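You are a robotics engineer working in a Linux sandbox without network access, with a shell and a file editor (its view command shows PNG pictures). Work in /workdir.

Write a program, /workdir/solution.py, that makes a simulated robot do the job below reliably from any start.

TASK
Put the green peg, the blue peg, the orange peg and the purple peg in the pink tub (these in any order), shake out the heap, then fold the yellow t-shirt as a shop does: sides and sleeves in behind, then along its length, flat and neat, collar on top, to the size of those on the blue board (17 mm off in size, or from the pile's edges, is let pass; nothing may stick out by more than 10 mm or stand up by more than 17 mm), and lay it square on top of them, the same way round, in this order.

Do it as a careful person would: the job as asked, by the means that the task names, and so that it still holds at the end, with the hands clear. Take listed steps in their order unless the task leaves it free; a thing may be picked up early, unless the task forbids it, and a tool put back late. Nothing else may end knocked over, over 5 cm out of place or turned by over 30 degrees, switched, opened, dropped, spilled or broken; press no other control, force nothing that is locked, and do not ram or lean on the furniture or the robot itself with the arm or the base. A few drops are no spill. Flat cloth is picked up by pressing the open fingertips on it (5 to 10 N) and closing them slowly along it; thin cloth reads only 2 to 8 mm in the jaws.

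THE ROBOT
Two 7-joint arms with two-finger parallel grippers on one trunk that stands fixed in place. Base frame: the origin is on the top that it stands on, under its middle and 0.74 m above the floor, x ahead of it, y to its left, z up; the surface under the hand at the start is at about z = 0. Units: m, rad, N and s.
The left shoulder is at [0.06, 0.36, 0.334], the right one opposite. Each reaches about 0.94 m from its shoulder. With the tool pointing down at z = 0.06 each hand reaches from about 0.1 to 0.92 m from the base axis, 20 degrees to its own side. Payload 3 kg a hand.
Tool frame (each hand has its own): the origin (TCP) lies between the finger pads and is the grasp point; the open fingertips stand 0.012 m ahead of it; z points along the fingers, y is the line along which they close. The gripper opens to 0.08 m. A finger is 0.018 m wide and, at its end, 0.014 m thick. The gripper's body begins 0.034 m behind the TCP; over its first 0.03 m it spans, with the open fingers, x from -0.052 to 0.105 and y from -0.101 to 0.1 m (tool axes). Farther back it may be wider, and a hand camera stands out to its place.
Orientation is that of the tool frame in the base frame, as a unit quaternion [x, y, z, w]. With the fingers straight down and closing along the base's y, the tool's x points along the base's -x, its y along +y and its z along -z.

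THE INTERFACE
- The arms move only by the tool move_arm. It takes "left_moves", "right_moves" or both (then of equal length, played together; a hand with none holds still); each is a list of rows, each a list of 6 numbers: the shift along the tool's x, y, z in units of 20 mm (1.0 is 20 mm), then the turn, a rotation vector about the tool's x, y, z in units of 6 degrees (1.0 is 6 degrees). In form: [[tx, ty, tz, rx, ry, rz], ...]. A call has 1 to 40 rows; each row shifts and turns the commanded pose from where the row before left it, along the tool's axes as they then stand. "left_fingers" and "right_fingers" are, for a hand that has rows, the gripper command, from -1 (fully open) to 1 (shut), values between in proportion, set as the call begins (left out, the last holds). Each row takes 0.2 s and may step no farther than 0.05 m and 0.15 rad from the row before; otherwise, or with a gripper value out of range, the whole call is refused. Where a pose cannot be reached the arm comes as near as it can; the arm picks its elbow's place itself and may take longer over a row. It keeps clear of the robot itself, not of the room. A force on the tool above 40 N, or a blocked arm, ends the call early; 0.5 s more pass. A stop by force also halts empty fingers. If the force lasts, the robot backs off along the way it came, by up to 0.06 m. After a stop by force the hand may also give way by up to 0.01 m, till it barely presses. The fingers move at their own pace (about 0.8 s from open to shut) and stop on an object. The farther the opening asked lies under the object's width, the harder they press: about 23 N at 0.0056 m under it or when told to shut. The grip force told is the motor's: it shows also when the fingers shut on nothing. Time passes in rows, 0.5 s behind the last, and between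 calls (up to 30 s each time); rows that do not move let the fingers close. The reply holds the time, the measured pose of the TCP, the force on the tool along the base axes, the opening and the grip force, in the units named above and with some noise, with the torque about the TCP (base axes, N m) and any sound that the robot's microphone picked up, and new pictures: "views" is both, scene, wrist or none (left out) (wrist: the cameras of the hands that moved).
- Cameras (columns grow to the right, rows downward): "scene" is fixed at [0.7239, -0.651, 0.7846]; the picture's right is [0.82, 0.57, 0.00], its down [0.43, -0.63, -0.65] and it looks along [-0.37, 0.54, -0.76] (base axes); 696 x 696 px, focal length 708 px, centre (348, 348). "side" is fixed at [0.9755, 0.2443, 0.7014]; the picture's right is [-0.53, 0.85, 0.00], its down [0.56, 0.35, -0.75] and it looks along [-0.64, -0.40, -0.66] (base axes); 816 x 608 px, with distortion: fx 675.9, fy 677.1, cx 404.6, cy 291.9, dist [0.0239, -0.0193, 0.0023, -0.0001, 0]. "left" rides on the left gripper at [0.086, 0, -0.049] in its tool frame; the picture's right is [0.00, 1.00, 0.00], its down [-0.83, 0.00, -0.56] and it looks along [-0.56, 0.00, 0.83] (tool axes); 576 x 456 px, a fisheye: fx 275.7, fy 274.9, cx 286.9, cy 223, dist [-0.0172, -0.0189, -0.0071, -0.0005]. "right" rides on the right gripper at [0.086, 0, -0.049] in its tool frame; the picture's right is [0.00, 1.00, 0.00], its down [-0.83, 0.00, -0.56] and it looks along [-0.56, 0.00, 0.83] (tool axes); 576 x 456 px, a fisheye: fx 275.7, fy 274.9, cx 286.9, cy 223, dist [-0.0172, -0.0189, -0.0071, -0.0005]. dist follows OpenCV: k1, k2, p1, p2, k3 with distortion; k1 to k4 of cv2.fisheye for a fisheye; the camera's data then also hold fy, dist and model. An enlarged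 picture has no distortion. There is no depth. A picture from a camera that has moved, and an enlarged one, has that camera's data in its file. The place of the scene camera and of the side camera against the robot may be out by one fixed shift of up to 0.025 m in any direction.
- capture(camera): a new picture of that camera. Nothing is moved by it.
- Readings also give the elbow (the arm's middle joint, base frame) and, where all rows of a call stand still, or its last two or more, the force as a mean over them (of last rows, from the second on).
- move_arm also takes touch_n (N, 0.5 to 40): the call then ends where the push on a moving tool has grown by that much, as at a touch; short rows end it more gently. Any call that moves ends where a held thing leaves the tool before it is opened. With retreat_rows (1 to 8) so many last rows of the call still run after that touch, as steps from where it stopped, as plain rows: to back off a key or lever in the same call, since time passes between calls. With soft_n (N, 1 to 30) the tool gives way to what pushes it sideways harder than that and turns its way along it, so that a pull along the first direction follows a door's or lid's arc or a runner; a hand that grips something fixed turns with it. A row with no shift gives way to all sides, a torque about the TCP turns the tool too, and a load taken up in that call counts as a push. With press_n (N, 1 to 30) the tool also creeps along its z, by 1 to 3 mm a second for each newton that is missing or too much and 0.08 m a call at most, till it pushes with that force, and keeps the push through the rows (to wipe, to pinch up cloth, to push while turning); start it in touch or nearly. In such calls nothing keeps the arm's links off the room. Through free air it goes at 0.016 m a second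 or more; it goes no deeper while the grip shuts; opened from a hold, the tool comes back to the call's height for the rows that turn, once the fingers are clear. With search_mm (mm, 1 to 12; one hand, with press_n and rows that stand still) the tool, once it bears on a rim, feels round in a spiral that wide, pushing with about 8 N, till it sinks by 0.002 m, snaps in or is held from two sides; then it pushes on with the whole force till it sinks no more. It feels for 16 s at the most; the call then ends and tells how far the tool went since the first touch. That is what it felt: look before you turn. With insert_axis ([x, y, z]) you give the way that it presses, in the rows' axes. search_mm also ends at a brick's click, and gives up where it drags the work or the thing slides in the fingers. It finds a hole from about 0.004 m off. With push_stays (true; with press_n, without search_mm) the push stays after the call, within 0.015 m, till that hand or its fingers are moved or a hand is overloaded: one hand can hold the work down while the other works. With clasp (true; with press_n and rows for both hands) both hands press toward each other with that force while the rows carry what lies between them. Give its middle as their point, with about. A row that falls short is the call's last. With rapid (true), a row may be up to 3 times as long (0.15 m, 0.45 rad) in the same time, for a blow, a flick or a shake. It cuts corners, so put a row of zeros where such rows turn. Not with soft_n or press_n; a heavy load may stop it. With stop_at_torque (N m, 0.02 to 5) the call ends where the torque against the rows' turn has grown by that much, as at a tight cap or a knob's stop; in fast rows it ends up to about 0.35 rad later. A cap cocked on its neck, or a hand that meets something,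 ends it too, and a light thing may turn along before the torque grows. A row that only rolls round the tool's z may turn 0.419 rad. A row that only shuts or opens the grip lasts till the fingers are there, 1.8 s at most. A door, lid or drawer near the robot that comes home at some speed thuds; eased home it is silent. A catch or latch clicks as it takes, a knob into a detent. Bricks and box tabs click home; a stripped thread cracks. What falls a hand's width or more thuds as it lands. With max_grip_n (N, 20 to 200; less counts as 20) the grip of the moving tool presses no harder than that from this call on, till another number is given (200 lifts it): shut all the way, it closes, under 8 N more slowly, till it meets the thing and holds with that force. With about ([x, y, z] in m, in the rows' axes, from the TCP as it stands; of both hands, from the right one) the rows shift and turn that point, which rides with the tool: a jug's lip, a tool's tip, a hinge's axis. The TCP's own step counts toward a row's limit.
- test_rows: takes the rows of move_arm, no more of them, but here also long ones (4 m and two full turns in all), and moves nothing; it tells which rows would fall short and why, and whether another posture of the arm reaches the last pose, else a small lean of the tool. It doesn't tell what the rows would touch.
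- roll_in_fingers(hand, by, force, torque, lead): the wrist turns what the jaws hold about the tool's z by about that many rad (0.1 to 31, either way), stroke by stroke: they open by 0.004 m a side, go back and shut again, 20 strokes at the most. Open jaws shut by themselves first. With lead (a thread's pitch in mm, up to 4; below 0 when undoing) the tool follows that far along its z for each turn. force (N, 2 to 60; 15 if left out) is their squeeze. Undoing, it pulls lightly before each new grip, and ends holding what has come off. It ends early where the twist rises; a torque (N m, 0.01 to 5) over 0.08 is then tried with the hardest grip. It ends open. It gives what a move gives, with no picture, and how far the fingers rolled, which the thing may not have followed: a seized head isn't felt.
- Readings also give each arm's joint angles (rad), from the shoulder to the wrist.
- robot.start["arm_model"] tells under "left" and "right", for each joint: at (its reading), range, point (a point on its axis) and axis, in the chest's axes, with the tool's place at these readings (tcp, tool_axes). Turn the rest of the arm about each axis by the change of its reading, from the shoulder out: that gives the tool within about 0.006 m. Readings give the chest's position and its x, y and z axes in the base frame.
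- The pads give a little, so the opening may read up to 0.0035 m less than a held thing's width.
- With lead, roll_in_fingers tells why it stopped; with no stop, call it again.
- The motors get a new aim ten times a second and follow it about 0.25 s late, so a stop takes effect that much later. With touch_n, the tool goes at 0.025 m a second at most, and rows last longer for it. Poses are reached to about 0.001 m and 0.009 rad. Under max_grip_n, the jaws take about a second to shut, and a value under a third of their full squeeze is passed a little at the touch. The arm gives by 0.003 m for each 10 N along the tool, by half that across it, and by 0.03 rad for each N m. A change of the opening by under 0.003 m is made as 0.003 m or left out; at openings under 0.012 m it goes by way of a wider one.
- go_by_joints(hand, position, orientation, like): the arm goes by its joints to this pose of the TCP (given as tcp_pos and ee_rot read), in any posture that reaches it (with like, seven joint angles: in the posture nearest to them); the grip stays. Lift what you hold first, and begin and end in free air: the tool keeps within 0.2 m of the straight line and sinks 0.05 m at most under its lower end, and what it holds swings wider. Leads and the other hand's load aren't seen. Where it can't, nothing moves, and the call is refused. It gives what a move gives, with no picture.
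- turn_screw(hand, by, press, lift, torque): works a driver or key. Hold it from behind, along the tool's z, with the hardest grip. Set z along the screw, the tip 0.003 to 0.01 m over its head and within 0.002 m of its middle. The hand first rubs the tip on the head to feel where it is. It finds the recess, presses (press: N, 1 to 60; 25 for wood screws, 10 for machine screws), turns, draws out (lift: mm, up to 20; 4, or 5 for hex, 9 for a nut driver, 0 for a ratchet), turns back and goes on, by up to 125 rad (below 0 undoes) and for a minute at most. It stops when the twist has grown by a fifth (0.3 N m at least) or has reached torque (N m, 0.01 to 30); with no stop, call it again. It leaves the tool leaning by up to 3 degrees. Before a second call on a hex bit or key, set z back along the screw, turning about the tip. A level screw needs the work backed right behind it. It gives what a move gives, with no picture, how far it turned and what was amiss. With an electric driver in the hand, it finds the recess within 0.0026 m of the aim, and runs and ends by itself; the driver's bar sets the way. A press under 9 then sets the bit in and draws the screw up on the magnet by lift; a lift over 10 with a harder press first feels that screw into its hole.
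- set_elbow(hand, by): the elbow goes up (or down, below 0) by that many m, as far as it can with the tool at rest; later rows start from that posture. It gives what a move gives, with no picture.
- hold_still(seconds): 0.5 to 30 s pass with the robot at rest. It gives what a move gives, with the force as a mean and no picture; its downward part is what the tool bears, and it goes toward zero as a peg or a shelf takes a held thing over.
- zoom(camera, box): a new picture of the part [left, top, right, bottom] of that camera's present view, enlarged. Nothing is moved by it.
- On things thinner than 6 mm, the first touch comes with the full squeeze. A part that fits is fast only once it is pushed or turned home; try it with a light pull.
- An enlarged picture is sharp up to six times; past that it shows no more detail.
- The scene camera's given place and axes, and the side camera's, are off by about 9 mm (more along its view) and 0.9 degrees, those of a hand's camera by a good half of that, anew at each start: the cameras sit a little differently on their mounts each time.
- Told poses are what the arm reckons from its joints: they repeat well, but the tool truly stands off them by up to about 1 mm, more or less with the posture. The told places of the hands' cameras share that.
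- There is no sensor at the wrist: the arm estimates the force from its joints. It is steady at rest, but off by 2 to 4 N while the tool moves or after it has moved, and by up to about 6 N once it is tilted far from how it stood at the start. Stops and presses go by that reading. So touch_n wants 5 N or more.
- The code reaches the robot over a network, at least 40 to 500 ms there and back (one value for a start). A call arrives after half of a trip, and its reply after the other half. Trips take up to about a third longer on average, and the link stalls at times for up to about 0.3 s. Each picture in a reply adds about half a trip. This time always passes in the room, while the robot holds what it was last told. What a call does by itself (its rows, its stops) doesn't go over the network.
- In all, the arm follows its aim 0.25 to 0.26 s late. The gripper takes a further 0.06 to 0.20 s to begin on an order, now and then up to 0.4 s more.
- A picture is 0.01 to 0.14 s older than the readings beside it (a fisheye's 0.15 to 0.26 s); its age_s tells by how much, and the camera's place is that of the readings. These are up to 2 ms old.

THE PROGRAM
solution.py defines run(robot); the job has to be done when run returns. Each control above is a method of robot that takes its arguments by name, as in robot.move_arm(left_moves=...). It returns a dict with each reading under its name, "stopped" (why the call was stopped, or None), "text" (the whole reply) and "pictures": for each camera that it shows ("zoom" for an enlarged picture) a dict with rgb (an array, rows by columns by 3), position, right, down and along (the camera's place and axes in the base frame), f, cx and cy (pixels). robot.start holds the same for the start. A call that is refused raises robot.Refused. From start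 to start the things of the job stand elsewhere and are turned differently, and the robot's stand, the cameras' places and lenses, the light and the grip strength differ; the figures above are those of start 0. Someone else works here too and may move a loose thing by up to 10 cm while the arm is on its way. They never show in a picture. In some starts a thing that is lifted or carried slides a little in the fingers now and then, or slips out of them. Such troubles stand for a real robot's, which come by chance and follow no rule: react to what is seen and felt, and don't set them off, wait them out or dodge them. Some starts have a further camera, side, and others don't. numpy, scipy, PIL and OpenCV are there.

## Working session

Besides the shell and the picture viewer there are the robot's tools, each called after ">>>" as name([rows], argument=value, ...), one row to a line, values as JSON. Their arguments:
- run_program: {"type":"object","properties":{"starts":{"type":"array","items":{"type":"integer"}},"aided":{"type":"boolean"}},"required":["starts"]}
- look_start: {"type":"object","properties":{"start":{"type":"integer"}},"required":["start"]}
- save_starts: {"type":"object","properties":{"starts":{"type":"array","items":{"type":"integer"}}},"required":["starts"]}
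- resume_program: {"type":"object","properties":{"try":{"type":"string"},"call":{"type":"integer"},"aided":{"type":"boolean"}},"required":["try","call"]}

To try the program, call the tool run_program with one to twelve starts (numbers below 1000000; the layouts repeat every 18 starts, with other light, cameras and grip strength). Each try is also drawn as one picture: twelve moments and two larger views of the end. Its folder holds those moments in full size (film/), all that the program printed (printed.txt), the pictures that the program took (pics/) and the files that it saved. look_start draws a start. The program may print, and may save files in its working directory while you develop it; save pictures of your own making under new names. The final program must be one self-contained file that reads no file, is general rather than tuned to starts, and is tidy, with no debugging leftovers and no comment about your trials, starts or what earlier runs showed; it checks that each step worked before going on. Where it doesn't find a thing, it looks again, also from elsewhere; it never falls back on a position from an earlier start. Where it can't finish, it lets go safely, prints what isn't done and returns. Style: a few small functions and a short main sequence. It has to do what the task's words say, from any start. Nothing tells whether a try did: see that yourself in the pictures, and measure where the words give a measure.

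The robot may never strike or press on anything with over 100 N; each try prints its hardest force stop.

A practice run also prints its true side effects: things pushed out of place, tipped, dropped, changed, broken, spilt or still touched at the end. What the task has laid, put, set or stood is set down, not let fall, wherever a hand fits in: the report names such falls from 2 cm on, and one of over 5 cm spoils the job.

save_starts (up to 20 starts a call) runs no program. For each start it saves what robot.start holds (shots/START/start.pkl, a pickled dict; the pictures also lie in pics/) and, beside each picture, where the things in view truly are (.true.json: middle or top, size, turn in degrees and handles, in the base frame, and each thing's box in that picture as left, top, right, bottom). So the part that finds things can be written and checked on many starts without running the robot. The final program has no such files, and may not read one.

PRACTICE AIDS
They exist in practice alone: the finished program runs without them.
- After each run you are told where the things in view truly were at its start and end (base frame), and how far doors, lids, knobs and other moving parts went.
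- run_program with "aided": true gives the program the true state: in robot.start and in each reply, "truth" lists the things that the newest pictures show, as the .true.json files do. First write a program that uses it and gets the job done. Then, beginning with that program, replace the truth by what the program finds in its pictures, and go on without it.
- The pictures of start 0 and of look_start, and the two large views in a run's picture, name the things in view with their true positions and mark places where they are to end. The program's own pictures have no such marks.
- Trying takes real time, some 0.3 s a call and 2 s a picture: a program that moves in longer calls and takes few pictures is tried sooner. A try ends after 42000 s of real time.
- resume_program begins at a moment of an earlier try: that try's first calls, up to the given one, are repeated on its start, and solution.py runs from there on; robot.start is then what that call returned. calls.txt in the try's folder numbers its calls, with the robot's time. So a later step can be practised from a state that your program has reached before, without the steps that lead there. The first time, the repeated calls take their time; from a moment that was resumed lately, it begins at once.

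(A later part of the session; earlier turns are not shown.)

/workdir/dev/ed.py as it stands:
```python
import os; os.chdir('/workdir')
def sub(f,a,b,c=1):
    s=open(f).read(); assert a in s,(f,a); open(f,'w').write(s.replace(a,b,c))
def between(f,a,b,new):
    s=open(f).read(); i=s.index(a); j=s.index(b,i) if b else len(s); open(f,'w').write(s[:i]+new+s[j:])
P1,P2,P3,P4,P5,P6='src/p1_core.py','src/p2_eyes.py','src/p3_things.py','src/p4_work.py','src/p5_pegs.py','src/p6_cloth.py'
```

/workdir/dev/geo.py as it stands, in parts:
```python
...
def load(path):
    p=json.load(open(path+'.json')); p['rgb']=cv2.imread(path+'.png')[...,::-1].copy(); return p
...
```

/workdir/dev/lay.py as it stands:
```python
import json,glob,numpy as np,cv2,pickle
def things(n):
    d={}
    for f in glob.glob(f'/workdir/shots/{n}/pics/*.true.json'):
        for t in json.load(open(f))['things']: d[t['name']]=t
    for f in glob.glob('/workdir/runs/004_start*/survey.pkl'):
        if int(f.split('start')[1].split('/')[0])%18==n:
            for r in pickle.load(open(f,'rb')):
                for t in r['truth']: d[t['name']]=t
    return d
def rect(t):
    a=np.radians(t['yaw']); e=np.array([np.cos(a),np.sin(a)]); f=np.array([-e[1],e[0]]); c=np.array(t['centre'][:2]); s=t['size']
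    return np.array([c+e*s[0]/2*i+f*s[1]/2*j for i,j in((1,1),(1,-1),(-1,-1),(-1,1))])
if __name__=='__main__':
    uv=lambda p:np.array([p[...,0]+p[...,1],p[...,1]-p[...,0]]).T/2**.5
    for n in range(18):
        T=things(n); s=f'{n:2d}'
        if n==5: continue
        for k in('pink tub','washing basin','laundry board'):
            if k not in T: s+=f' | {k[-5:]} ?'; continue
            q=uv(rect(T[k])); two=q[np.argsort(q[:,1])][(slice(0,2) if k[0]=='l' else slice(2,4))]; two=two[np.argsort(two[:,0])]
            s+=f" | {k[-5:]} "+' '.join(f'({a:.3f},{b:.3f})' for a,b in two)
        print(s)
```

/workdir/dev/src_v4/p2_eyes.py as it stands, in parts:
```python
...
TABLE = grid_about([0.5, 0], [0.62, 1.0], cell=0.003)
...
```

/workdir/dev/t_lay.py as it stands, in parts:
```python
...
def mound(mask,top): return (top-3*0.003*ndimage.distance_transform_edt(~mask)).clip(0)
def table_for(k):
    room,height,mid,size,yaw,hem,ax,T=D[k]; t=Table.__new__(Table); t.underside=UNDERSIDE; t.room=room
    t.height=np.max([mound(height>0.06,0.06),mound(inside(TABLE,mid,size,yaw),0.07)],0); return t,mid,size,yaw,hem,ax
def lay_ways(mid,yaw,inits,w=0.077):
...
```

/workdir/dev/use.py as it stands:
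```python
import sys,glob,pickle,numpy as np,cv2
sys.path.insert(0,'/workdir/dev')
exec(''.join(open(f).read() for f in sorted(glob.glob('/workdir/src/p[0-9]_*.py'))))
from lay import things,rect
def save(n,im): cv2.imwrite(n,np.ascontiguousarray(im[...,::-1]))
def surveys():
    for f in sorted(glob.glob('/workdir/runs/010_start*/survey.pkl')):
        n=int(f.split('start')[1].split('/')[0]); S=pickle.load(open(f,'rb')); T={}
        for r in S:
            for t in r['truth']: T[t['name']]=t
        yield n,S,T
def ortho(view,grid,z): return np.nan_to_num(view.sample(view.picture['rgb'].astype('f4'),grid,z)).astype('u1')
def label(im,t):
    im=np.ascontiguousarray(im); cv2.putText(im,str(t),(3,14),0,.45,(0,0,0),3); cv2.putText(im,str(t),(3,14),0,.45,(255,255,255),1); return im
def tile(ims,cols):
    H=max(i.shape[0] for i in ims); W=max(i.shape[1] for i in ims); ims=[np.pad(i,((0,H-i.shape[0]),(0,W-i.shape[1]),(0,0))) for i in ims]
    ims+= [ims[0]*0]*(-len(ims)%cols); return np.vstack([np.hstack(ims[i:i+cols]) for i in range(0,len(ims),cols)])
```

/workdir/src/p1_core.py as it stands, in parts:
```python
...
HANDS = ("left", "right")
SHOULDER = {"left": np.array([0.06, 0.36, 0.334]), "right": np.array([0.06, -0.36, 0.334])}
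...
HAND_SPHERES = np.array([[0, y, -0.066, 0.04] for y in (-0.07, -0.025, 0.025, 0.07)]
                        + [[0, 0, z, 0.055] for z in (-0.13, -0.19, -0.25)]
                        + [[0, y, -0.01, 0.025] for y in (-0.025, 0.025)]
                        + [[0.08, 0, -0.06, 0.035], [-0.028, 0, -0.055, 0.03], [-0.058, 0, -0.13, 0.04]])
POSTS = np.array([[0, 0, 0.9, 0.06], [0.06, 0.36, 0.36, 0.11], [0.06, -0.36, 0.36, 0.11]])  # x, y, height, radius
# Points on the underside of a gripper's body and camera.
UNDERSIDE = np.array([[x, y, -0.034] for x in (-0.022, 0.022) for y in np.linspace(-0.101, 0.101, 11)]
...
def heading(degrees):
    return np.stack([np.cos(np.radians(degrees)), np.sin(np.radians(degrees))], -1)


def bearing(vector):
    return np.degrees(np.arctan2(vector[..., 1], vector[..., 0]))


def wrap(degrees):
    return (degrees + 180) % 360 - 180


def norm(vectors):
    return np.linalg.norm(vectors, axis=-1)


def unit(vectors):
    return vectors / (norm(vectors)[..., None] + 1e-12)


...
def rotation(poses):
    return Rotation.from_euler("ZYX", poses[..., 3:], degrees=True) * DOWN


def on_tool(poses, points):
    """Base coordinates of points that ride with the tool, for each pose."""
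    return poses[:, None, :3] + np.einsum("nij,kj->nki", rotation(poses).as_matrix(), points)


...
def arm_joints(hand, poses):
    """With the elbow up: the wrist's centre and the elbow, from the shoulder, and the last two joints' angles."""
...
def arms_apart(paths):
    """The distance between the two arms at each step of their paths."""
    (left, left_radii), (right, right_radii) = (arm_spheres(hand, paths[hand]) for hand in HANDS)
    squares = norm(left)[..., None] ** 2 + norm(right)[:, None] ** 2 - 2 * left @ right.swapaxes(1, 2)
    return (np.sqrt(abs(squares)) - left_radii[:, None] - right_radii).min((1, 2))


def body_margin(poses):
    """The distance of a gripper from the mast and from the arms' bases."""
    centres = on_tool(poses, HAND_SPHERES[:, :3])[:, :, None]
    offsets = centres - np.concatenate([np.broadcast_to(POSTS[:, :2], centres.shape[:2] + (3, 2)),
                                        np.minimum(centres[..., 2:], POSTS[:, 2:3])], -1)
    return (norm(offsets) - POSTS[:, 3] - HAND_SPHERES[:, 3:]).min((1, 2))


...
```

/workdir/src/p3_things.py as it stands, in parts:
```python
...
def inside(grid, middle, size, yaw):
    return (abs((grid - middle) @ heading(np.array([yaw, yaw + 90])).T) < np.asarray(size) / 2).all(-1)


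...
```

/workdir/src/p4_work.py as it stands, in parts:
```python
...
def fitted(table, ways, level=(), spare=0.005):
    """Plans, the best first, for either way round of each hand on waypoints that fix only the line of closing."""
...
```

>>> run_program(starts=[162,163,164,165,166,167], aided=true)

```text
start 162: the program ran to its end; ended at 62 s after 350 calls; force stops 0; side effects: none; picture: runs/017_start162/film.png
truly, at the start (base frame, m): green peg middle [0.622, 0.008, 0.009], turned 157.0 degrees; tub top [0.553, -0.319, 0.004], turned 114.0 degrees; blue peg middle [0.556, 0.096, 0.009], turned 135.0 degrees; orange peg middle [0.479, 0.177, 0.009], turned 149.0 degrees; purple peg middle [0.545, -0.037, 0.009], turned -84.0 degrees; yellow t-shirt middle [0.464, -0.528, 0.032], its own corners (two of the hem, then the upper outer ends) [[0.522, -0.473, 0.001], [0.471, -0.526, 0.001], [0.362, -0.484, 0.001], [0.555, -0.551, 0.001]], the middle of its top edge [0.385, -0.565, 0.005], 21% lying open; pink tub middle [0.553, -0.319, 0.028], turned 114.0 degrees
truly, at the end (base frame, m): green peg middle [0.622, 0.008, 0.009], turned 157.0 degrees; tub top [0.553, -0.319, 0.004], turned 114.0 degrees; blue peg middle [0.556, 0.096, 0.009], turned 135.0 degrees; orange peg middle [0.479, 0.177, 0.009], turned 149.0 degrees; purple peg middle [0.545, -0.037, 0.009], turned -84.0 degrees; yellow t-shirt middle [0.464, -0.528, 0.032], its own corners (two of the hem, then the upper outer ends) [[0.522, -0.473, 0.001], [0.471, -0.526, 0.001], [0.362, -0.484, 0.001], [0.555, -0.551, 0.001]], the middle of its top edge [0.385, -0.565, 0.005], 21% lying open; pink tub middle [0.553, -0.319, 0.028], turned 114.0 degrees; folded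 white t-shirt middle [0.262, 0.258, 0.039], turned 135.0 degrees; folded red t-shirt middle [0.264, 0.258, 0.018], turned 132.0 degrees; laundry board middle [0.266, 0.258, 0.004], turned 133.0 degrees; washing basin middle [0.765, -0.215, 0.03], turned 133.0 degrees
349
calls 1 real 507

start 163: the program ran to its end; ended at 52 s after 366 calls; force stops 0; side effects: none; picture: runs/017_start163/film.png
truly, at the start (base frame, m): green peg middle [0.619, 0.007, 0.009], turned 138.0 degrees; tub top [0.568, -0.321, 0.004], turned 136.0 degrees; blue peg middle [0.549, 0.101, 0.009], turned 73.0 degrees; orange peg middle [0.454, 0.172, 0.009], turned 146.0 degrees; purple peg middle [0.484, -0.02, 0.009], turned 153.0 degrees; yellow t-shirt middle [0.485, -0.524, 0.032], its own corners (two of the hem, then the upper outer ends) [[0.552, -0.481, 0.001], [0.492, -0.523, 0.001], [0.394, -0.46, 0.001], [0.57, -0.565, 0.001]], the middle of its top edge [0.4, -0.544, 0.005], 21% lying open; pink tub middle [0.568, -0.321, 0.028], turned 136.0 degrees; washing basin middle [0.732, -0.226, 0.03], turned 135.0 degrees
truly, at the end (base frame, m): green peg middle [0.619, 0.007, 0.009], turned 138.0 degrees; tub top [0.568, -0.321, 0.004], turned 136.0 degrees; blue peg middle [0.549, 0.101, 0.009], turned 73.0 degrees; orange peg middle [0.454, 0.172, 0.009], turned 146.0 degrees; purple peg middle [0.484, -0.02, 0.009], turned 153.0 degrees; yellow t-shirt middle [0.485, -0.524, 0.032], its own corners (two of the hem, then the upper outer ends) [[0.552, -0.481, 0.001], [0.492, -0.523, 0.001], [0.394, -0.46, 0.001], [0.57, -0.565, 0.001]], the middle of its top edge [0.4, -0.544, 0.005], 21% lying open; pink tub middle [0.568, -0.321,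 0.028], turned 136.0 degrees; folded white t-shirt middle [0.207, 0.218, 0.039], turned 153.0 degrees; folded red t-shirt middle [0.213, 0.214, 0.018], turned 150.0 degrees; laundry board middle [0.211, 0.219, 0.004], turned 152.0 degrees; washing basin middle [0.732, -0.226, 0.03], turned 135.0 degrees
365
calls 1 real 508

start 164: the program ran to its end; ended at 39 s after 412 calls; force stops 0; side effects: none; picture: runs/017_start164/film.png
truly, at the start (base frame, m): green peg middle [0.625, 0.03, 0.009], turned 109.0 degrees; tub top [0.584, -0.331, 0.004], turned 142.0 degrees; blue peg middle [0.423, -0.004, 0.009], turned -14.0 degrees; orange peg middle [0.475, 0.162, 0.009], turned 157.0 degrees; purple peg middle [0.534, -0.005, 0.009], turned 109.0 degrees; yellow t-shirt middle [0.521, -0.531, 0.032], its own corners (two of the hem, then the upper outer ends) [[0.567, -0.466, 0.001], [0.527, -0.528, 0.001], [0.412, -0.508, 0.001], [0.615, -0.536, 0.001]], the middle of its top edge [0.45, -0.583, 0.005], 20% lying open; pink tub middle [0.584, -0.331, 0.028], turned 142.0 degrees; washing basin middle [0.795, -0.237, 0.03], turned 134.0 degrees
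truly, at the end (base frame, m): green peg middle [0.625, 0.03, 0.009], turned 109.0 degrees; tub top [0.584, -0.331, 0.004], turned 142.0 degrees; blue peg middle [0.423, -0.004, 0.009], turned -14.0 degrees; orange peg middle [0.475, 0.162, 0.009], turned 157.0 degrees; purple peg middle [0.534, -0.005, 0.009], turned 109.0 degrees; yellow t-shirt middle [0.521, -0.531, 0.032], its own corners (two of the hem, then the upper outer ends) [[0.567, -0.466, 0.001], [0.527, -0.528, 0.001], [0.412, -0.508, 0.001], [0.615, -0.536, 0.001]], the middle of its top edge [0.45, -0.583, 0.005], 20% lying open; pink tub middle [0.584, -0.331, 0.028], turned 142.0 degrees; folded white t-shirt middle [0.23, 0.206, 0.039], turned 126.0 degrees; folded red t-shirt middle [0.23, 0.209, 0.018], turned 123.0 degrees; laundry board middle [0.234, 0.206, 0.004], turned 125.0 degrees; washing basin middle [0.795, -0.237, 0.03], turned 134.0 degrees
411
calls 1 real 507

start 165: the program ran to its end; ended at 85 s after 296 calls; force stops 0; side effects: none; picture: runs/017_start165/film.png
truly, at the start (base frame, m): green peg middle [0.543, -0.052, 0.009], turned 146.0 degrees; tub top [0.489, -0.373, 0.004], turned 153.0 degrees; blue peg middle [0.47, 0.006, 0.009], turned 152.0 degrees; orange peg middle [0.388, 0.094, 0.009], turned 28.0 degrees; purple peg middle [0.477, -0.124, 0.009], turned 151.0 degrees; yellow t-shirt middle [0.453, -0.627, 0.032], its own corners (two of the hem, then the upper outer ends) [[0.504, -0.566, 0.001], [0.46, -0.625, 0.001], [0.347, -0.595, 0.001], [0.546, -0.64, 0.001]], the middle of its top edge [0.378, -0.672, 0.005], 21% lying open; washing basin middle [0.679, -0.221, 0.03], turned 135.0 degrees; pink tub middle [0.489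, -0.373, 0.028], turned 153.0 degrees
truly, at the end (base frame, m): green peg middle [0.543, -0.052, 0.009], turned 146.0 degrees; tub top [0.489, -0.373, 0.004], turned 153.0 degrees; blue peg middle [0.47, 0.006, 0.009], turned 152.0 degrees; orange peg middle [0.388, 0.094, 0.009], turned 28.0 degrees; purple peg middle [0.477, -0.124, 0.009], turned 151.0 degrees; yellow t-shirt middle [0.453, -0.627, 0.032], its own corners (two of the hem, then the upper outer ends) [[0.504, -0.566, 0.001], [0.46, -0.625, 0.001], [0.347, -0.595, 0.001], [0.546, -0.64, 0.001]], the middle of its top edge [0.378, -0.672, 0.005], 21% lying open; pink tub middle [0.489, -0.373, 0.028], turned 153.0 degrees; washing basin middle [0.679, -0.221, 0.03], turned 135.0 degrees; folded white t-shirt middle [0.168, 0.155, 0.039], turned 119.0 degrees; folded red t-shirt middle [0.172, 0.154, 0.018], turned 116.0 degrees; laundry board middle [0.172, 0.154, 0.004], turned 118.0 degrees
295
calls 1 real 508

start 166: the program ran to its end; ended at 30 s after 374 calls; force stops 0; side effects: none; picture: runs/017_start166/film.png
truly, at the start (base frame, m): green peg middle [0.561, -0.073, 0.009], turned 160.0 degrees; tub top [0.527, -0.421, 0.004], turned 135.0 degrees; blue peg middle [0.469, 0.011, 0.009], turned 123.0 degrees; orange peg middle [0.413, 0.098, 0.009], turned 134.0 degrees; purple peg middle [0.42, -0.09, 0.009], turned 149.0 degrees; yellow t-shirt middle [0.427, -0.616, 0.032], its own corners (two of the hem, then the upper outer ends) [[0.479, -0.556, 0.001], [0.434, -0.613, 0.001], [0.321, -0.582, 0.001], [0.521, -0.63, 0.001]], the middle of its top edge [0.352, -0.66, 0.005], 21% lying open; pink tub middle [0.527, -0.421, 0.028], turned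 135.0 degrees; washing basin middle [0.687, -0.283, 0.03], turned 141.0 degrees
truly, at the end (base frame, m): green peg middle [0.561, -0.073, 0.009], turned 160.0 degrees; tub top [0.527, -0.421, 0.004], turned 135.0 degrees; blue peg middle [0.469, 0.011, 0.009], turned 123.0 degrees; orange peg middle [0.413, 0.098, 0.009], turned 134.0 degrees; purple peg middle [0.42, -0.09, 0.009], turned 149.0 degrees; yellow t-shirt middle [0.427, -0.616, 0.032], its own corners (two of the hem, then the upper outer ends) [[0.479, -0.556, 0.001], [0.434, -0.613, 0.001], [0.321, -0.582, 0.001], [0.521, -0.63, 0.001]], the middle of its top edge [0.352, -0.66, 0.005], 21% lying open; pink tub middle [0.527, -0.421, 0.028], turned 135.0 degrees; washing basin middle [0.687, -0.283, 0.03], turned 141.0 degrees; folded white t-shirt middle [0.174, 0.136, 0.039], turned 121.0 degrees; folded red t-shirt middle [0.177, 0.136, 0.018], turned 119.0 degrees; laundry board middle [0.178, 0.135, 0.004], turned 120.0 degrees
373
calls 1 real 507

start 167: the program ran to its end; ended at 95 s after 291 calls; force stops 0; side effects: none; picture: runs/017_start167/film.png
truly, at the start (base frame, m): green peg middle [0.662, 0.051, 0.009], turned -7.0 degrees; tub top [0.366, -0.13, 0.004], turned 103.0 degrees; blue peg middle [0.653, 0.136, 0.009], turned 80.0 degrees; orange peg middle [0.647, 0.281, 0.009], turned 115.0 degrees; purple peg middle [0.489, 0.083, 0.009], turned 91.0 degrees; yellow t-shirt middle [0.194, -0.167, 0.032], its own corners (two of the hem, then the upper outer ends) [[0.274, -0.163, 0.001], [0.201, -0.17, 0.001], [0.144, -0.068, 0.001], [0.25, -0.244, 0.001]], the middle of its top edge [0.11, -0.145, 0.005], 21% lying open; washing basin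 middle [0.584, -0.163, 0.03], turned 97.0 degrees; pink tub middle [0.366, -0.13, 0.028], turned 103.0 degrees; folded white t-shirt middle [0.543, 0.566, 0.039], turned 73.0 degrees; folded red t-shirt middle [0.545, 0.562, 0.018], turned 71.0 degrees; laundry board middle [0.545, 0.562, 0.004], turned 72.0 degrees
truly, at the end (base frame, m): green peg middle [0.662, 0.051, 0.009], turned -7.0 degrees; tub top [0.366, -0.13, 0.004], turned 103.0 degrees; blue peg middle [0.653, 0.136, 0.009], turned 80.0 degrees; orange peg middle [0.647, 0.281, 0.009], turned 115.0 degrees; purple peg middle [0.489, 0.083, 0.009], turned 91.0 degrees; yellow t-shirt middle [0.194, -0.167, 0.032], its own corners (two of the hem, then the upper outer ends) [[0.274, -0.163, 0.001], [0.201, -0.17, 0.001], [0.144, -0.068, 0.001], [0.25, -0.244, 0.001]], the middle of its top edge [0.11, -0.145, 0.005], 21% lying open; pink tub middle [0.366, -0.13, 0.028], turned 103.0 degrees; washing basin middle [0.584, -0.163, 0.03], turned 97.0 degrees; folded white t-shirt middle [0.543, 0.566, 0.039], turned 73.0 degrees; folded red t-shirt middle [0.545, 0.562, 0.018], turned 71.0 degrees; laundry board middle [0.545, 0.562, 0.004], turned 72.0 degrees
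290
calls 1 real 507
```

```bash
cd /workdir/dev; cat > t_fit.py <<'E'
from use import *
import use,re,collections
O=sum([pickle.load(open(f,'rb')) for f in sorted(glob.glob('../runs/01[67]_*/oracle.pkl'))],[])
def parse(text):
    return [(h,int(r),why,float(m),float(a)) for h,r,why,m,a in re.findall(r"(left|right) hand would fall short: [^(]*\(row (\d+): ([^;]*); short by ([\d.]+) m and ([\d.]+) rad",text)]
C=collections.Counter(); B=collections.defaultdict(list); F=collections.defaultdict(list)
for n,k,P,t in O:
    if n[0]=='plan': continue
    f=parse(t); kind=n[0]
    if not f: C[kind,'ok']+=1; F[kind].append(({h:P[h][-1] for h in HANDS},n)); continue
    h,r,why,m,a=min(f,key=lambda e:e[1]); C[kind,why[:32],r<=k]+=1
    if r<=k: continue
    if ('other arm' in why and kind=='apart') or ('body' in why and kind!='apart'): B[kind].append(({h:P[h][r-1] for h in HANDS},m,a,h))
    else: F[kind].append(({h:P[h][r-2] for h in HANDS},n))
if __name__=='__main__':
    print([(k,v) for k,v in C.items() if v>8])
    P={h:np.array([b[0][h] for b in B['apart']]) for h in HANDS}; m=np.array([b[1] for b in B['apart']]); a=np.array([b[2] for b in B['apart']])
    print(len(m),np.percentile(m,[5,25,50,75,95]),np.percentile(a,[5,25,50,75,95]),np.percentile(arms_apart(P),[1,5,25,50,75,95,99]).round(3))
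E
python3 t_fit.py
```

```text
[(('base', "the arm would meet the robot's b", False), 452), (('apart', 'ok'), 744), (('apart', 'the arm is stretched', True), 9), (('apart', 'the arm would meet the other arm', False), 860), (('base', 'joint 4 at its end (1 is at the ', False), 25), (('apart', 'the arm would meet the other arm', True), 17), (('base', 'ok'), 13), (('mast', 'ok'), 143), (('mast', "the arm would meet the robot's b", False), 128), (('mast', 'the arm would meet the other arm', True), 9)]
860 [0.004 0.005 0.006 0.007 0.008] [0. 0. 0. 0. 0.] [-0.07  -0.061 -0.047 -0.032 -0.016  0.015  0.028]
```

```bash
cd /workdir/dev; cat > t_fit2.py <<'E'
from t_fit import *
rng=np.random.default_rng(int(sys.argv[1])); KT=int(sys.argv[2])
S=[b[0] for b in B['apart']]+[f[0] for f in F['apart']]; nb=len(B['apart']); short=np.array([b[1] for b in B['apart']])
P={h:np.array([s[h] for s in S]) for h in HANDS}
FR={}
for h in HANDS:
    R=rotation(P[h]).as_matrix(); w,e=arm_joints(h,P[h])[:2]
    FR[h]=(R,P[h][:,:3],SHOULDER[h]+w,e-w)
KF=4; share=np.array([0,0.25,0.5,1])
def centres(h,c):
    R,p,w,d=FR[h]; return np.concatenate([p[:,None]+np.einsum('nij,kj->nki',R,c),w[:,None]+share[None,:,None]*d[:,None]],1)
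def model(x,jac=False):
    c=x[:KT*4].reshape(KT,4); r=np.r_[c[:,3],x[KT*4:]]; A,Bc=centres('left',c[:,:3]),centres('right',c[:,:3])
    D=np.sqrt(abs((A**2).sum(-1)[:,:,None]+(Bc**2).sum(-1)[:,None]-2*A@Bc.swapaxes(1,2)))-r[:,None]-r
    n=len(D); K=len(r); d=D.reshape(n,-1).min(1)
    if not jac: return d
    Wt=np.exp(-(D-d[:,None,None])/TEMP); Wt/=Wt.sum((1,2),keepdims=True)
    U=unit(A[:,:,None]-Bc[:,None]); gA=np.einsum('nij,nijk->nik',Wt,U); gB=-np.einsum('nij,nijk->njk',Wt,U); gr=-Wt.sum(1)-Wt.sum(2)
    gc=np.einsum('nki,nij->nkj',gA[:,:KT],FR['left'][0])+np.einsum('nki,nij->nkj',gB[:,:KT],FR['right'][0])
    return d,np.c_[np.concatenate([gc,gr[:,:KT,None]],2).reshape(n,-1),gr[:,KT:]]
def resid(d): return np.r_[d[:nb]+short*0.9,(d[nb:]+0.004).clip(None,0)]
c0=np.vstack([HAND_SPHERES,HAND_SPHERES[rng.integers(0,12,8)]+rng.normal(0,0.02,(8,4))*[1,1,1,0]])[:KT]; c0[:,3]*=0.8
x=np.r_[c0.ravel(),[0.06]*KF]; x0=x.copy(); v=np.zeros_like(x); m=v.copy()
for it in range(900):
    TEMP=0.004*(1-it/900)+0.0005; d,J=model(x,True); r=resid(d); w=np.clip(r,-0.004,0.008)
    g=w@J/len(r)+2e-4*(x-x0); m=0.9*m+0.1*g; v=0.99*v+0.01*g*g; x-=0.0012*(1-it/950)*m/(np.sqrt(v/(1-0.99**(it+1)))+1e-8)
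r=resid(model(x)); print('boundary pct',np.percentile(r[:nb],[0.5,2,10,50,90,98,99.5]).round(4),'free viol',np.percentile(r[nb:],[0.5,2,10]).round(4))
print(x[:KT*4].reshape(KT,4).round(3).tolist(),x[KT*4:].round(3)); np.save(f'/tmp/fit{sys.argv[1]}.npy',x)
E
(OMP_NUM_THREADS=1 python3 t_fit2.py 1 14 & OMP_NUM_THREADS=1 python3 t_fit2.py 2 18; wait)
```

```text
boundary pct [-0.0334 -0.0216 -0.0119  0.0004  0.0131  0.0294  0.0495] free viol [-0.033  -0.0203 -0.0117]
[[-0.008, -0.107, -0.137, 0.022], [0.043, -0.039, -0.096, 0.012], [0.022, 0.043, -0.074, 0.01], [-0.049, 0.091, -0.078, 0.016], [0.024, 0.048, -0.149, 0.013], [-0.024, -0.014, -0.214, 0.023], [0.0, 0.009, -0.273, 0.03], [0.02, -0.066, -0.014, 0.012], [-0.03, 0.047, -0.036, 0.011], [0.109, 0.008, -0.11, 0.024], [-0.058, -0.056, -0.085, 0.015], [-0.103, 0.014, -0.117, 0.024], [0.03, -0.014, -0.191, 0.022], [-0.001, 0.001, -0.243, 0.044]] [0.048 0.078 0.06  0.06 ]
boundary pct [-0.0239 -0.0154 -0.0079  0.0005  0.0106  0.0311  0.0455] free viol [-0.0306 -0.0167 -0.0092]
[[-0.012, -0.106, -0.133, 0.018], [0.051, -0.055, -0.083, 0.012], [-0.011, 0.022, -0.092, 0.003], [-0.032, 0.064, -0.097, 0.012], [0.011, 0.035, -0.149, 0.008], [-0.0, -0.002, -0.219, 0.045], [-0.001, 0.002, -0.257, 0.041], [0.017, -0.054, -0.013, 0.015], [-0.031, 0.042, -0.016, 0.008], [0.1, 0.009, -0.113, 0.017], [-0.052, -0.02, -0.089, 0.012], [-0.112, -0.017, -0.102, 0.018], [0.018, 0.061, -0.064, 0.007], [-0.054, 0.107, -0.058, 0.014], [-0.028, -0.075, -0.056, 0.013], [0.008, 0.121, -0.097, 0.015], [0.034, -0.002, -0.125, 0.003], [0.099, -0.022, -0.055, 0.019]] [0.053 0.068 0.076 0.06 ]
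```

```bash
cd /workdir/dev; sed -i "s/    FR\[h\]=(R,P/    R=R*[1,-1 if h=='right' and sys.argv[3]=='m' else 1,1]; FR[h]=(R,P/" t_fit2.py; (OMP_NUM_THREADS=1 python3 t_fit2.py 1 14 m & OMP_NUM_THREADS=1 python3 t_fit2.py 2 18 m; wait); python3 - <<'E'
from t_fit import *
k=0
for n,kk,P,t in O[400:440]:
    if parse(t): print(kk,len(P['left']),t.replace('\n',' | ')[:300])
E
```

```text
boundary pct [-0.0249 -0.0193 -0.0104  0.0002  0.012   0.0314  0.0426] free viol [-0.0288 -0.0208 -0.0101]
[[0.016, -0.116, -0.117, 0.02], [0.004, -0.023, -0.095, 0.004], [0.05, 0.027, -0.064, 0.015], [-0.0, 0.12, -0.106, 0.022], [0.046, 0.016, -0.157, 0.014], [0.01, -0.02, -0.185, 0.026], [-0.001, -0.001, -0.258, 0.04], [-0.002, -0.083, -0.036, 0.015], [-0.043, 0.038, -0.076, 0.01], [0.117, 0.012, -0.099, 0.021], [-0.055, -0.03, -0.098, 0.011], [-0.112, 0.021, -0.102, 0.022], [-0.015, 0.016, -0.205, 0.03], [0.001, 0.001, -0.235, 0.044]] [0.056 0.065 0.06  0.06 ]
boundary pct [-0.0225 -0.0163 -0.0094  0.0005  0.0108  0.0258  0.0431] free viol [-0.0237 -0.0156 -0.0086]
[[0.01, -0.111, -0.096, 0.016], [-0.014, -0.007, -0.081, 0.003], [0.051, 0.026, -0.092, 0.01], [-0.01, 0.111, -0.13, 0.02], [0.042, -0.052, -0.099, 0.011], [0.011, -0.028, -0.202, 0.024], [-0.0, 0.001, -0.248, 0.044], [0.002, -0.057, -0.016, 0.013], [-0.023, 0.027, -0.001, 0.01], [0.113, 0.004, -0.111, 0.02], [-0.07, -0.022, -0.074, 0.015], [-0.116, -0.005, -0.125, 0.019], [-0.073, 0.036, -0.068, 0.013], [0.021, 0.073, -0.033, 0.013], [-0.022, -0.055, -0.066, 0.008], [-0.001, 0.069, -0.067, 0.008], [0.036, 0.002, -0.14, 0.006], [0.086, 0.033, -0.046, 0.016]] [0.046 0.07  0.067 0.06 ]
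7 28 right hand would fall short: row 6, 24 (row 6: the arm would meet the other arm; short by 0.037 m and 0.611 rad; another posture of the arm reaches the last pose)
4 25 right hand would fall short: row 13, 14, 15, 16, 17, 18, 19, 20, 21, 22, 23, 24, 25 (row 13: the arm would meet the other arm; short by 0.008 m and 0.0 rad; another posture of the arm reaches the last pose)
5 26 right hand would fall short: row 20, 21, 22, 23, 24, 25, 26 (row 20: the arm would meet the other arm; short by 0.005 m and 0.0 rad; another posture of the arm reaches the last pose)
4 19 right hand would fall short: row 19 (row 19: the arm would meet the other arm; short by 0.006 m and 0.0 rad; another posture of the arm reaches the last pose)
4 25 right hand would fall short: row 21, 25 (row 21: the arm would meet the other arm; short by 0.006 m and 0.0 rad; another posture of the arm reaches the last pose)
2 23 right hand would fall short: row 18, 19, 20, 21, 22, 23 (row 18: the arm would meet the other arm; short by 0.004 m and 0.0 rad; another posture of the arm reaches the last pose)
4 25 right hand would fall short: row 19, 20, 21, 22, 23, 24, 25 (row 19: the arm would meet the other arm; short by 0.006 m and 0.0 rad; another posture of the arm reaches the last pose)
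4 25 right hand would fall short: row 12, 13, 14, 15, 16, 17, 18, 19, 20, 21, 22, 23, 24, 25 (row 12: the arm would meet the other arm; short by 0.006 m and 0.0 rad; another posture of the arm reaches the last pose)
4 25 right hand would fall short: row 17, 18, 19, 20, 21, 22, 23, 24, 25 (row 17: the arm would meet the other arm; short by 0.007 m and 0.0 rad; another posture of the arm reaches the last pose)
5 26 right hand would fall short: row 24, 25, 26 (row 24: the arm would meet the other arm; short by 0.007 m and 0.0 rad; another posture of the arm reaches the last pose)
4 25 right hand would fall short: row 17, 18, 19, 20, 21, 22, 23, 24, 25 (row 17: the arm would meet the other arm; short by 0.003 m and 0.0 rad; another posture of the arm reaches the last pose)
5 26 right hand would fall short: row 17, 18, 19, 20, 21, 22, 23, 24, 25, 26 (row 17: the arm would meet the other arm; short by 0.006 m and 0.0 rad; another posture of the arm reaches the last pose)
3 24 right hand would fall short: row 18, 19, 20, 21, 22, 23, 24 (row 18: the arm would meet the other arm; short by 0.003 m and 0.0 rad; another posture of the arm reaches the last pose)
5 26 right hand would fall short: row 17, 18, 19, 20, 21, 22, 23, 24, 25, 26 (row 17: the arm would meet the other arm; short by 0.008 m and 0.0 rad; another posture of the arm reaches the last pose)
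5 26 right hand would fall short: row 25, 26 (row 25: the arm would meet the other arm; short by 0.004 m and 0.0 rad; another posture of the arm reaches the last pose)
7 28 right hand would fall short: row 18, 19, 20, 21, 22, 23, 24, 25, 26, 27, 28 (row 18: the arm would meet the other arm; short by 0.005 m and 0.0 rad; another posture of the arm reaches the last pose)
4 25 right hand would fall short: row 25 (row 25: the arm would meet the other arm; short by 0.006 m and 0.0 rad; another posture of the arm reaches the last pose)
5 26 right hand would fall short: row 17, 18, 19, 20, 21, 22, 23, 24, 25, 26 (row 17: the arm would meet the other arm; short by 0.009 m and 0.0 rad; another posture of the arm reaches the last pose)
6 27 right hand would fall short: row 18, 19, 20, 21, 22, 23, 24, 25, 26, 27 (row 18: the arm would meet the other arm; short by 0.004 m and 0.0 rad; another posture of the arm reaches the last pose)
5 26 right hand would fall short: row 16, 17, 18, 19, 20, 21, 22, 23, 24, 25, 26 (row 16: the arm would meet the other arm; short by 0.005 m and 0.0 rad; another posture of the arm reaches the last pose)
3 24 right hand would fall short: row 24 (row 24: the arm would meet the other arm; short by 0.006 m and 0.0 rad; another posture of the arm reaches the last pose)
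```

```bash
cd /workdir/dev; cat > t_fit3.py <<'E'
from t_fit import *
P=np.array([b[0]['left'] for b in B['base']]); m=np.array([b[1] for b in B['base']])
r=norm(P[:,:2]-SHOULDER['left'][:2])+m; d=bearing(P[:,:2]-SHOULDER['left'][:2])
C=on_tool(P,HAND_SPHERES[:,:3]); rr=norm(C[...,:2]-SHOULDER['left'][:2])-HAND_SPHERES[:,3]+m[:,None]; i=rr.argmin(1); zz=C[np.arange(len(P)),i,2]; rm=rr.min(1)
for z0 in np.arange(0.06,0.42,0.03):
    s=(zz>=z0)&(zz<z0+0.03)
    if s.sum()>2: print('z %.2f n %d'%(z0,s.sum()),np.percentile(rm[s],[5,25,50,75,95]).round(3),[(int(k),int((i[s]==k).sum()),round(float(np.median(rm[s&(i==k)])),3)) for k in np.unique(i[s])])
for d0 in range(-80,40,20):
    s=(zz<0.15)&(d>=d0)&(d<d0+20)
    if s.sum()>1: print(d0,s.sum(),np.percentile(rm[s],[5,50,95]).round(3),'tcp r',np.percentile(r[s],[5,50,95]).round(3))
P=np.array([b[0][b[3]] for b in B['mast']]); m=np.array([b[1] for b in B['mast']])
C=on_tool(P,HAND_SPHERES[:,:3]); rr=norm(C[...,:2])-HAND_SPHERES[:,3]+m[:,None]; i=rr.argmin(1); zz=C[np.arange(len(P)),i,2]; rm=rr.min(1)
for z0 in np.arange(0.0,0.6,0.1):
    s=(zz>=z0)&(zz<z0+0.1)
    if s.sum()>2: print('mast z %.2f n %d'%(z0,s.sum()),np.percentile(rm[s],[5,25,50,75,95]).round(3))
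E
python3 t_fit3.py
```

```text
z 0.06 n 12 [0.099 0.1   0.103 0.105 0.109] [(7, 8, 0.103), (8, 4, 0.101)]
z 0.09 n 26 [0.096 0.104 0.107 0.113 0.115] [(7, 14, 0.109), (8, 11, 0.105), (9, 1, 0.082)]
z 0.12 n 35 [0.088 0.101 0.107 0.11  0.114] [(3, 2, 0.107), (7, 19, 0.108), (8, 12, 0.105), (9, 2, 0.087)]
z 0.15 n 48 [0.07  0.079 0.093 0.105 0.121] [(0, 2, 0.108), (3, 3, 0.113), (7, 20, 0.086), (8, 10, 0.085), (9, 11, 0.094), (10, 2, 0.133)]
z 0.18 n 49 [0.063 0.072 0.078 0.097 0.114] [(0, 6, 0.101), (3, 6, 0.112), (7, 12, 0.078), (8, 12, 0.076), (9, 13, 0.072)]
z 0.21 n 46 [0.054 0.061 0.072 0.082 0.105] [(0, 1, 0.109), (3, 3, 0.075), (7, 13, 0.062), (8, 11, 0.06), (9, 17, 0.076), (11, 1, 0.15)]
z 0.24 n 49 [0.051 0.059 0.065 0.079 0.096] [(7, 13, 0.064), (8, 18, 0.057), (9, 18, 0.083)]
z 0.27 n 46 [0.058 0.062 0.065 0.072 0.088] [(0, 3, 0.073), (3, 1, 0.089), (7, 10, 0.063), (8, 18, 0.067), (9, 14, 0.063)]
z 0.30 n 47 [0.059 0.066 0.071 0.078 0.086] [(0, 4, 0.075), (3, 5, 0.066), (7, 11, 0.071), (8, 10, 0.074), (9, 17, 0.07)]
z 0.33 n 45 [0.049 0.056 0.065 0.074 0.101] [(0, 9, 0.068), (3, 10, 0.072), (9, 26, 0.057)]
z 0.36 n 47 [0.035 0.047 0.06  0.065 0.073] [(0, 14, 0.063), (3, 11, 0.069), (9, 22, 0.046)]
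-80 11 [0.099 0.109 0.116] tcp r [0.115 0.138 0.149]
-60 15 [0.097 0.108 0.114] tcp r [0.119 0.137 0.163]
-40 11 [0.1   0.103 0.113] tcp r [0.117 0.123 0.144]
-20 16 [0.084 0.105 0.113] tcp r [0.117 0.132 0.142]
0 13 [0.09  0.105 0.114] tcp r [0.112 0.133 0.151]
20 7 [0.095 0.105 0.109] tcp r [0.111 0.132 0.144]
mast z 0.00 n 5 [0.025 0.03  0.03  0.04  0.043]
mast z 0.10 n 42 [-0.014  0.004  0.013  0.026  0.033]
mast z 0.20 n 34 [-0.023 -0.014 -0.005  0.008  0.049]
mast z 0.30 n 24 [-0.04  -0.03  -0.02  -0.006  0.02 ]
mast z 0.40 n 22 [-0.044 -0.035 -0.02  -0.013  0.026]
```

```bash
cd /workdir; cat > /tmp/e.py <<'E'
from ed import *
between(P1, "POSTS = ", "# Points on the underside", '''# The mast and the arms' bases as upright posts with round tops: x, y, height, radius.
POSTS = np.array([[0, 0, 0.05, 0.055], [0, 0, 0.9, 0.03]]
                 + [[0.06, y, *size] for y in (0.36, -0.36) for size in ((0.1, 0.108), (0.36, 0.075))])
''')
sub(P1, "centres.shape[:2] + (3, 2))", "centres.shape[:2] + (len(POSTS), 2))")
E
PYTHONPATH=dev python3 /tmp/e.py; cd dev
python3 - <<'E'
from t_lay import *
for k in D:
    if k==5: continue
    t,mid,size,yaw,hem,ax=table_for(k); out=[]
    inits=dict(left=lambda xy,a:(yaw-20,50),right=lambda xy,a:(yaw-110,25))
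    for inset,shift in ((0,0),(0.012,0.004),(0,0.04)):
        m=mid-shift*heading(yaw+90) if shift<0.02 else mid+0.06*heading(yaw+200)
        W=lay_ways(m,yaw,inits)
        for q in W['left']: q[:2]-=inset*heading(yaw+90)
        if shift>0.02 and k not in(1,11): continue
        if shift>0.02: t.height=np.max([mound(D[k][1]>0.06,0.06),mound(inside(TABLE,m,size,yaw),0.07)],0)
        P=fitted(t,W); p=P[0]
        print(k,inset,shift,'lack',[round(float(q.lack),3) for q in P],'cost %.0f'%p.cost,{h[0]:[(int(wrap(q[3]-yaw)),int(q[4]),int(q[5])) for q in p.ways[h][[1,3,5]]] for h in HANDS})
E
```

```text
0 0 0 lack [0.0, 0.0] cost 1 {'l': [(-93, 45, -49), (-89, 27, -47), (-89, 21, -47)], 'r': [(89, -37, -16), (88, -32, -15), (89, -28, -12)]}
0 0.012 0.004 lack [0.0, 0.0] cost 1 {'l': [(-91, 35, -49), (-88, 25, -49), (-89, 19, -49)], 'r': [(88, -35, -13), (89, -28, -12), (89, -26, -11)]}
1 0 0 lack [0.021, 0.015, 0.028, 0.027] cost 1383 {'l': [(-98, 44, -36), (-102, 51, -50), (-99, 35, -48)], 'r': [(54, -65, -31), (69, -51, -29), (72, -38, -16)]}
1 0.012 0.004 lack [0.007, 0.006, 0.016, 0.02] cost 326 {'l': [(-102, 46, -48), (-99, 47, -51), (-98, 38, -51)], 'r': [(57, -71, -36), (72, -62, -31), (65, -44, -14)]}
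1 0 0.04 lack [0.006, 0.008, 0.026, 0.026] cost 285 {'l': [(-91, 37, -31), (-108, 42, -58), (-91, 46, -37)], 'r': [(61, -48, -24), (64, -47, -32), (55, -49, -14)]}
2 0 0 lack [0.0, 0.0] cost 1 {'l': [(-93, 43, -50), (-89, 28, -43), (-89, 21, -43)], 'r': [(89, -35, -12), (88, -31, -14), (89, -26, -11)]}
2 0.012 0.004 lack [0.0, 0.0] cost 1 {'l': [(-89, 34, -49), (-86, 22, -47), (-88, 16, -48)], 'r': [(88, -32, -12), (88, -25, -11), (89, -25, -10)]}
3 0 0 lack [0.0, 0.001] cost 4 {'l': [(-105, 37, -68), (-90, 34, -47), (-91, 15, -52)], 'r': [(96, -58, -8), (88, -32, -7), (90, -25, -7)]}
3 0.012 0.004 lack [0.0, 0.0] cost 3 {'l': [(-99, 35, -63), (-89, 27, -50), (-88, 19, -49)], 'r': [(90, -53, -2), (82, -32, -3), (87, -27, -8)]}
4 0 0 lack [0.0, 0.0] cost 1 {'l': [(-96, 32, -57), (-90, 25, -47), (-90, 18, -46)], 'r': [(86, -27, -7), (87, -29, -6), (90, -24, -8)]}
4 0.012 0.004 lack [0.0, 0.0] cost 1 {'l': [(-94, 29, -61), (-86, 23, -47), (-88, 17, -48)], 'r': [(88, -25, -8), (88, -29, -7), (88, -26, -10)]}
6 0 0 lack [0.0, 0.0] cost 1 {'l': [(-88, 37, -43), (-89, 21, -48), (-89, 17, -47)], 'r': [(87, -28, -11), (89, -23, -9), (90, -23, -8)]}
6 0.012 0.004 lack [0.0, 0.0] cost 0 {'l': [(-92, 29, -56), (-87, 22, -50), (-89, 18, -50)], 'r': [(88, -27, -11), (89, -25, -10), (89, -25, -10)]}
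7 0 0 lack [0.0, 0.0] cost 1 {'l': [(-93, 37, -46), (-89, 25, -48), (-89, 20, -47)], 'r': [(88, -27, -18), (89, -26, -13), (89, -25, -10)]}
7 0.012 0.004 lack [0.0, 0.0] cost 0 {'l': [(-88, 28, -50), (-89, 18, -46), (-89, 16, -47)], 'r': [(87, -26, -11), (88, -27, -12), (89, -26, -10)]}
8 0 0 lack [0.0] cost 3 {'l': [(-105, 32, -69), (-86, 33, -48), (-88, 24, -48)], 'r': [(94, -51, -1), (88, -28, -3), (89, -25, -5)]}
8 0.012 0.004 lack [0.0, 0.0] cost 2 {'l': [(-96, 39, -65), (-87, 22, -51), (-89, 16, -50)], 'r': [(93, -45, 0), (88, -31, -5), (88, -27, -7)]}
9 0 0 lack [0.0, 0.0] cost 3 {'l': [(-93, 57, -49), (-91, 40, -47), (-89, 27, -47)], 'r': [(90, -50, -15), (89, -33, -11), (89, -27, -10)]}
9 0.012 0.004 lack [0.0, 0.0] cost 2 {'l': [(-94, 48, -55), (-89, 29, -50), (-89, 21, -49)], 'r': [(89, -51, -11), (89, -35, -10), (89, -29, -10)]}
11 0 0 lack [0.013, 0.018, 0.027, 0.026] cost 736 {'l': [(-91, 39, -28), (-102, 49, -48), (-100, 42, -47)], 'r': [(58, -55, -27), (65, -51, -32), (55, -45, -15)]}
11 0.012 0.004 lack [0.001, 0.004, 0.018, 0.017] cost 96 {'l': [(-92, 34, -27), (-107, 44, -60), (-90, 46, -43)], 'r': [(-109, 74, 39), (-115, 76, 29), (-119, 70, 1)]}
11 0 0.04 lack [0.0, 0.0, 0.021, 0.022] cost 18 {'l': [(-100, 45, -58), (-101, 46, -57), (-81, 46, -26)], 'r': [(81, -42, -27), (80, -43, -25), (66, -58, -9)]}
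12 0 0 lack [0.0, 0.0] cost 1 {'l': [(-103, 26, -61), (-90, 22, -49), (-90, 17, -47)], 'r': [(87, -29, -12), (89, -24, -10), (89, -23, -8)]}
12 0.012 0.004 lack [0.0, 0.0] cost 1 {'l': [(-94, 29, -55), (-88, 20, -49), (-89, 17, -49)], 'r': [(88, -29, -13), (89, -26, -13), (89, -25, -11)]}
```

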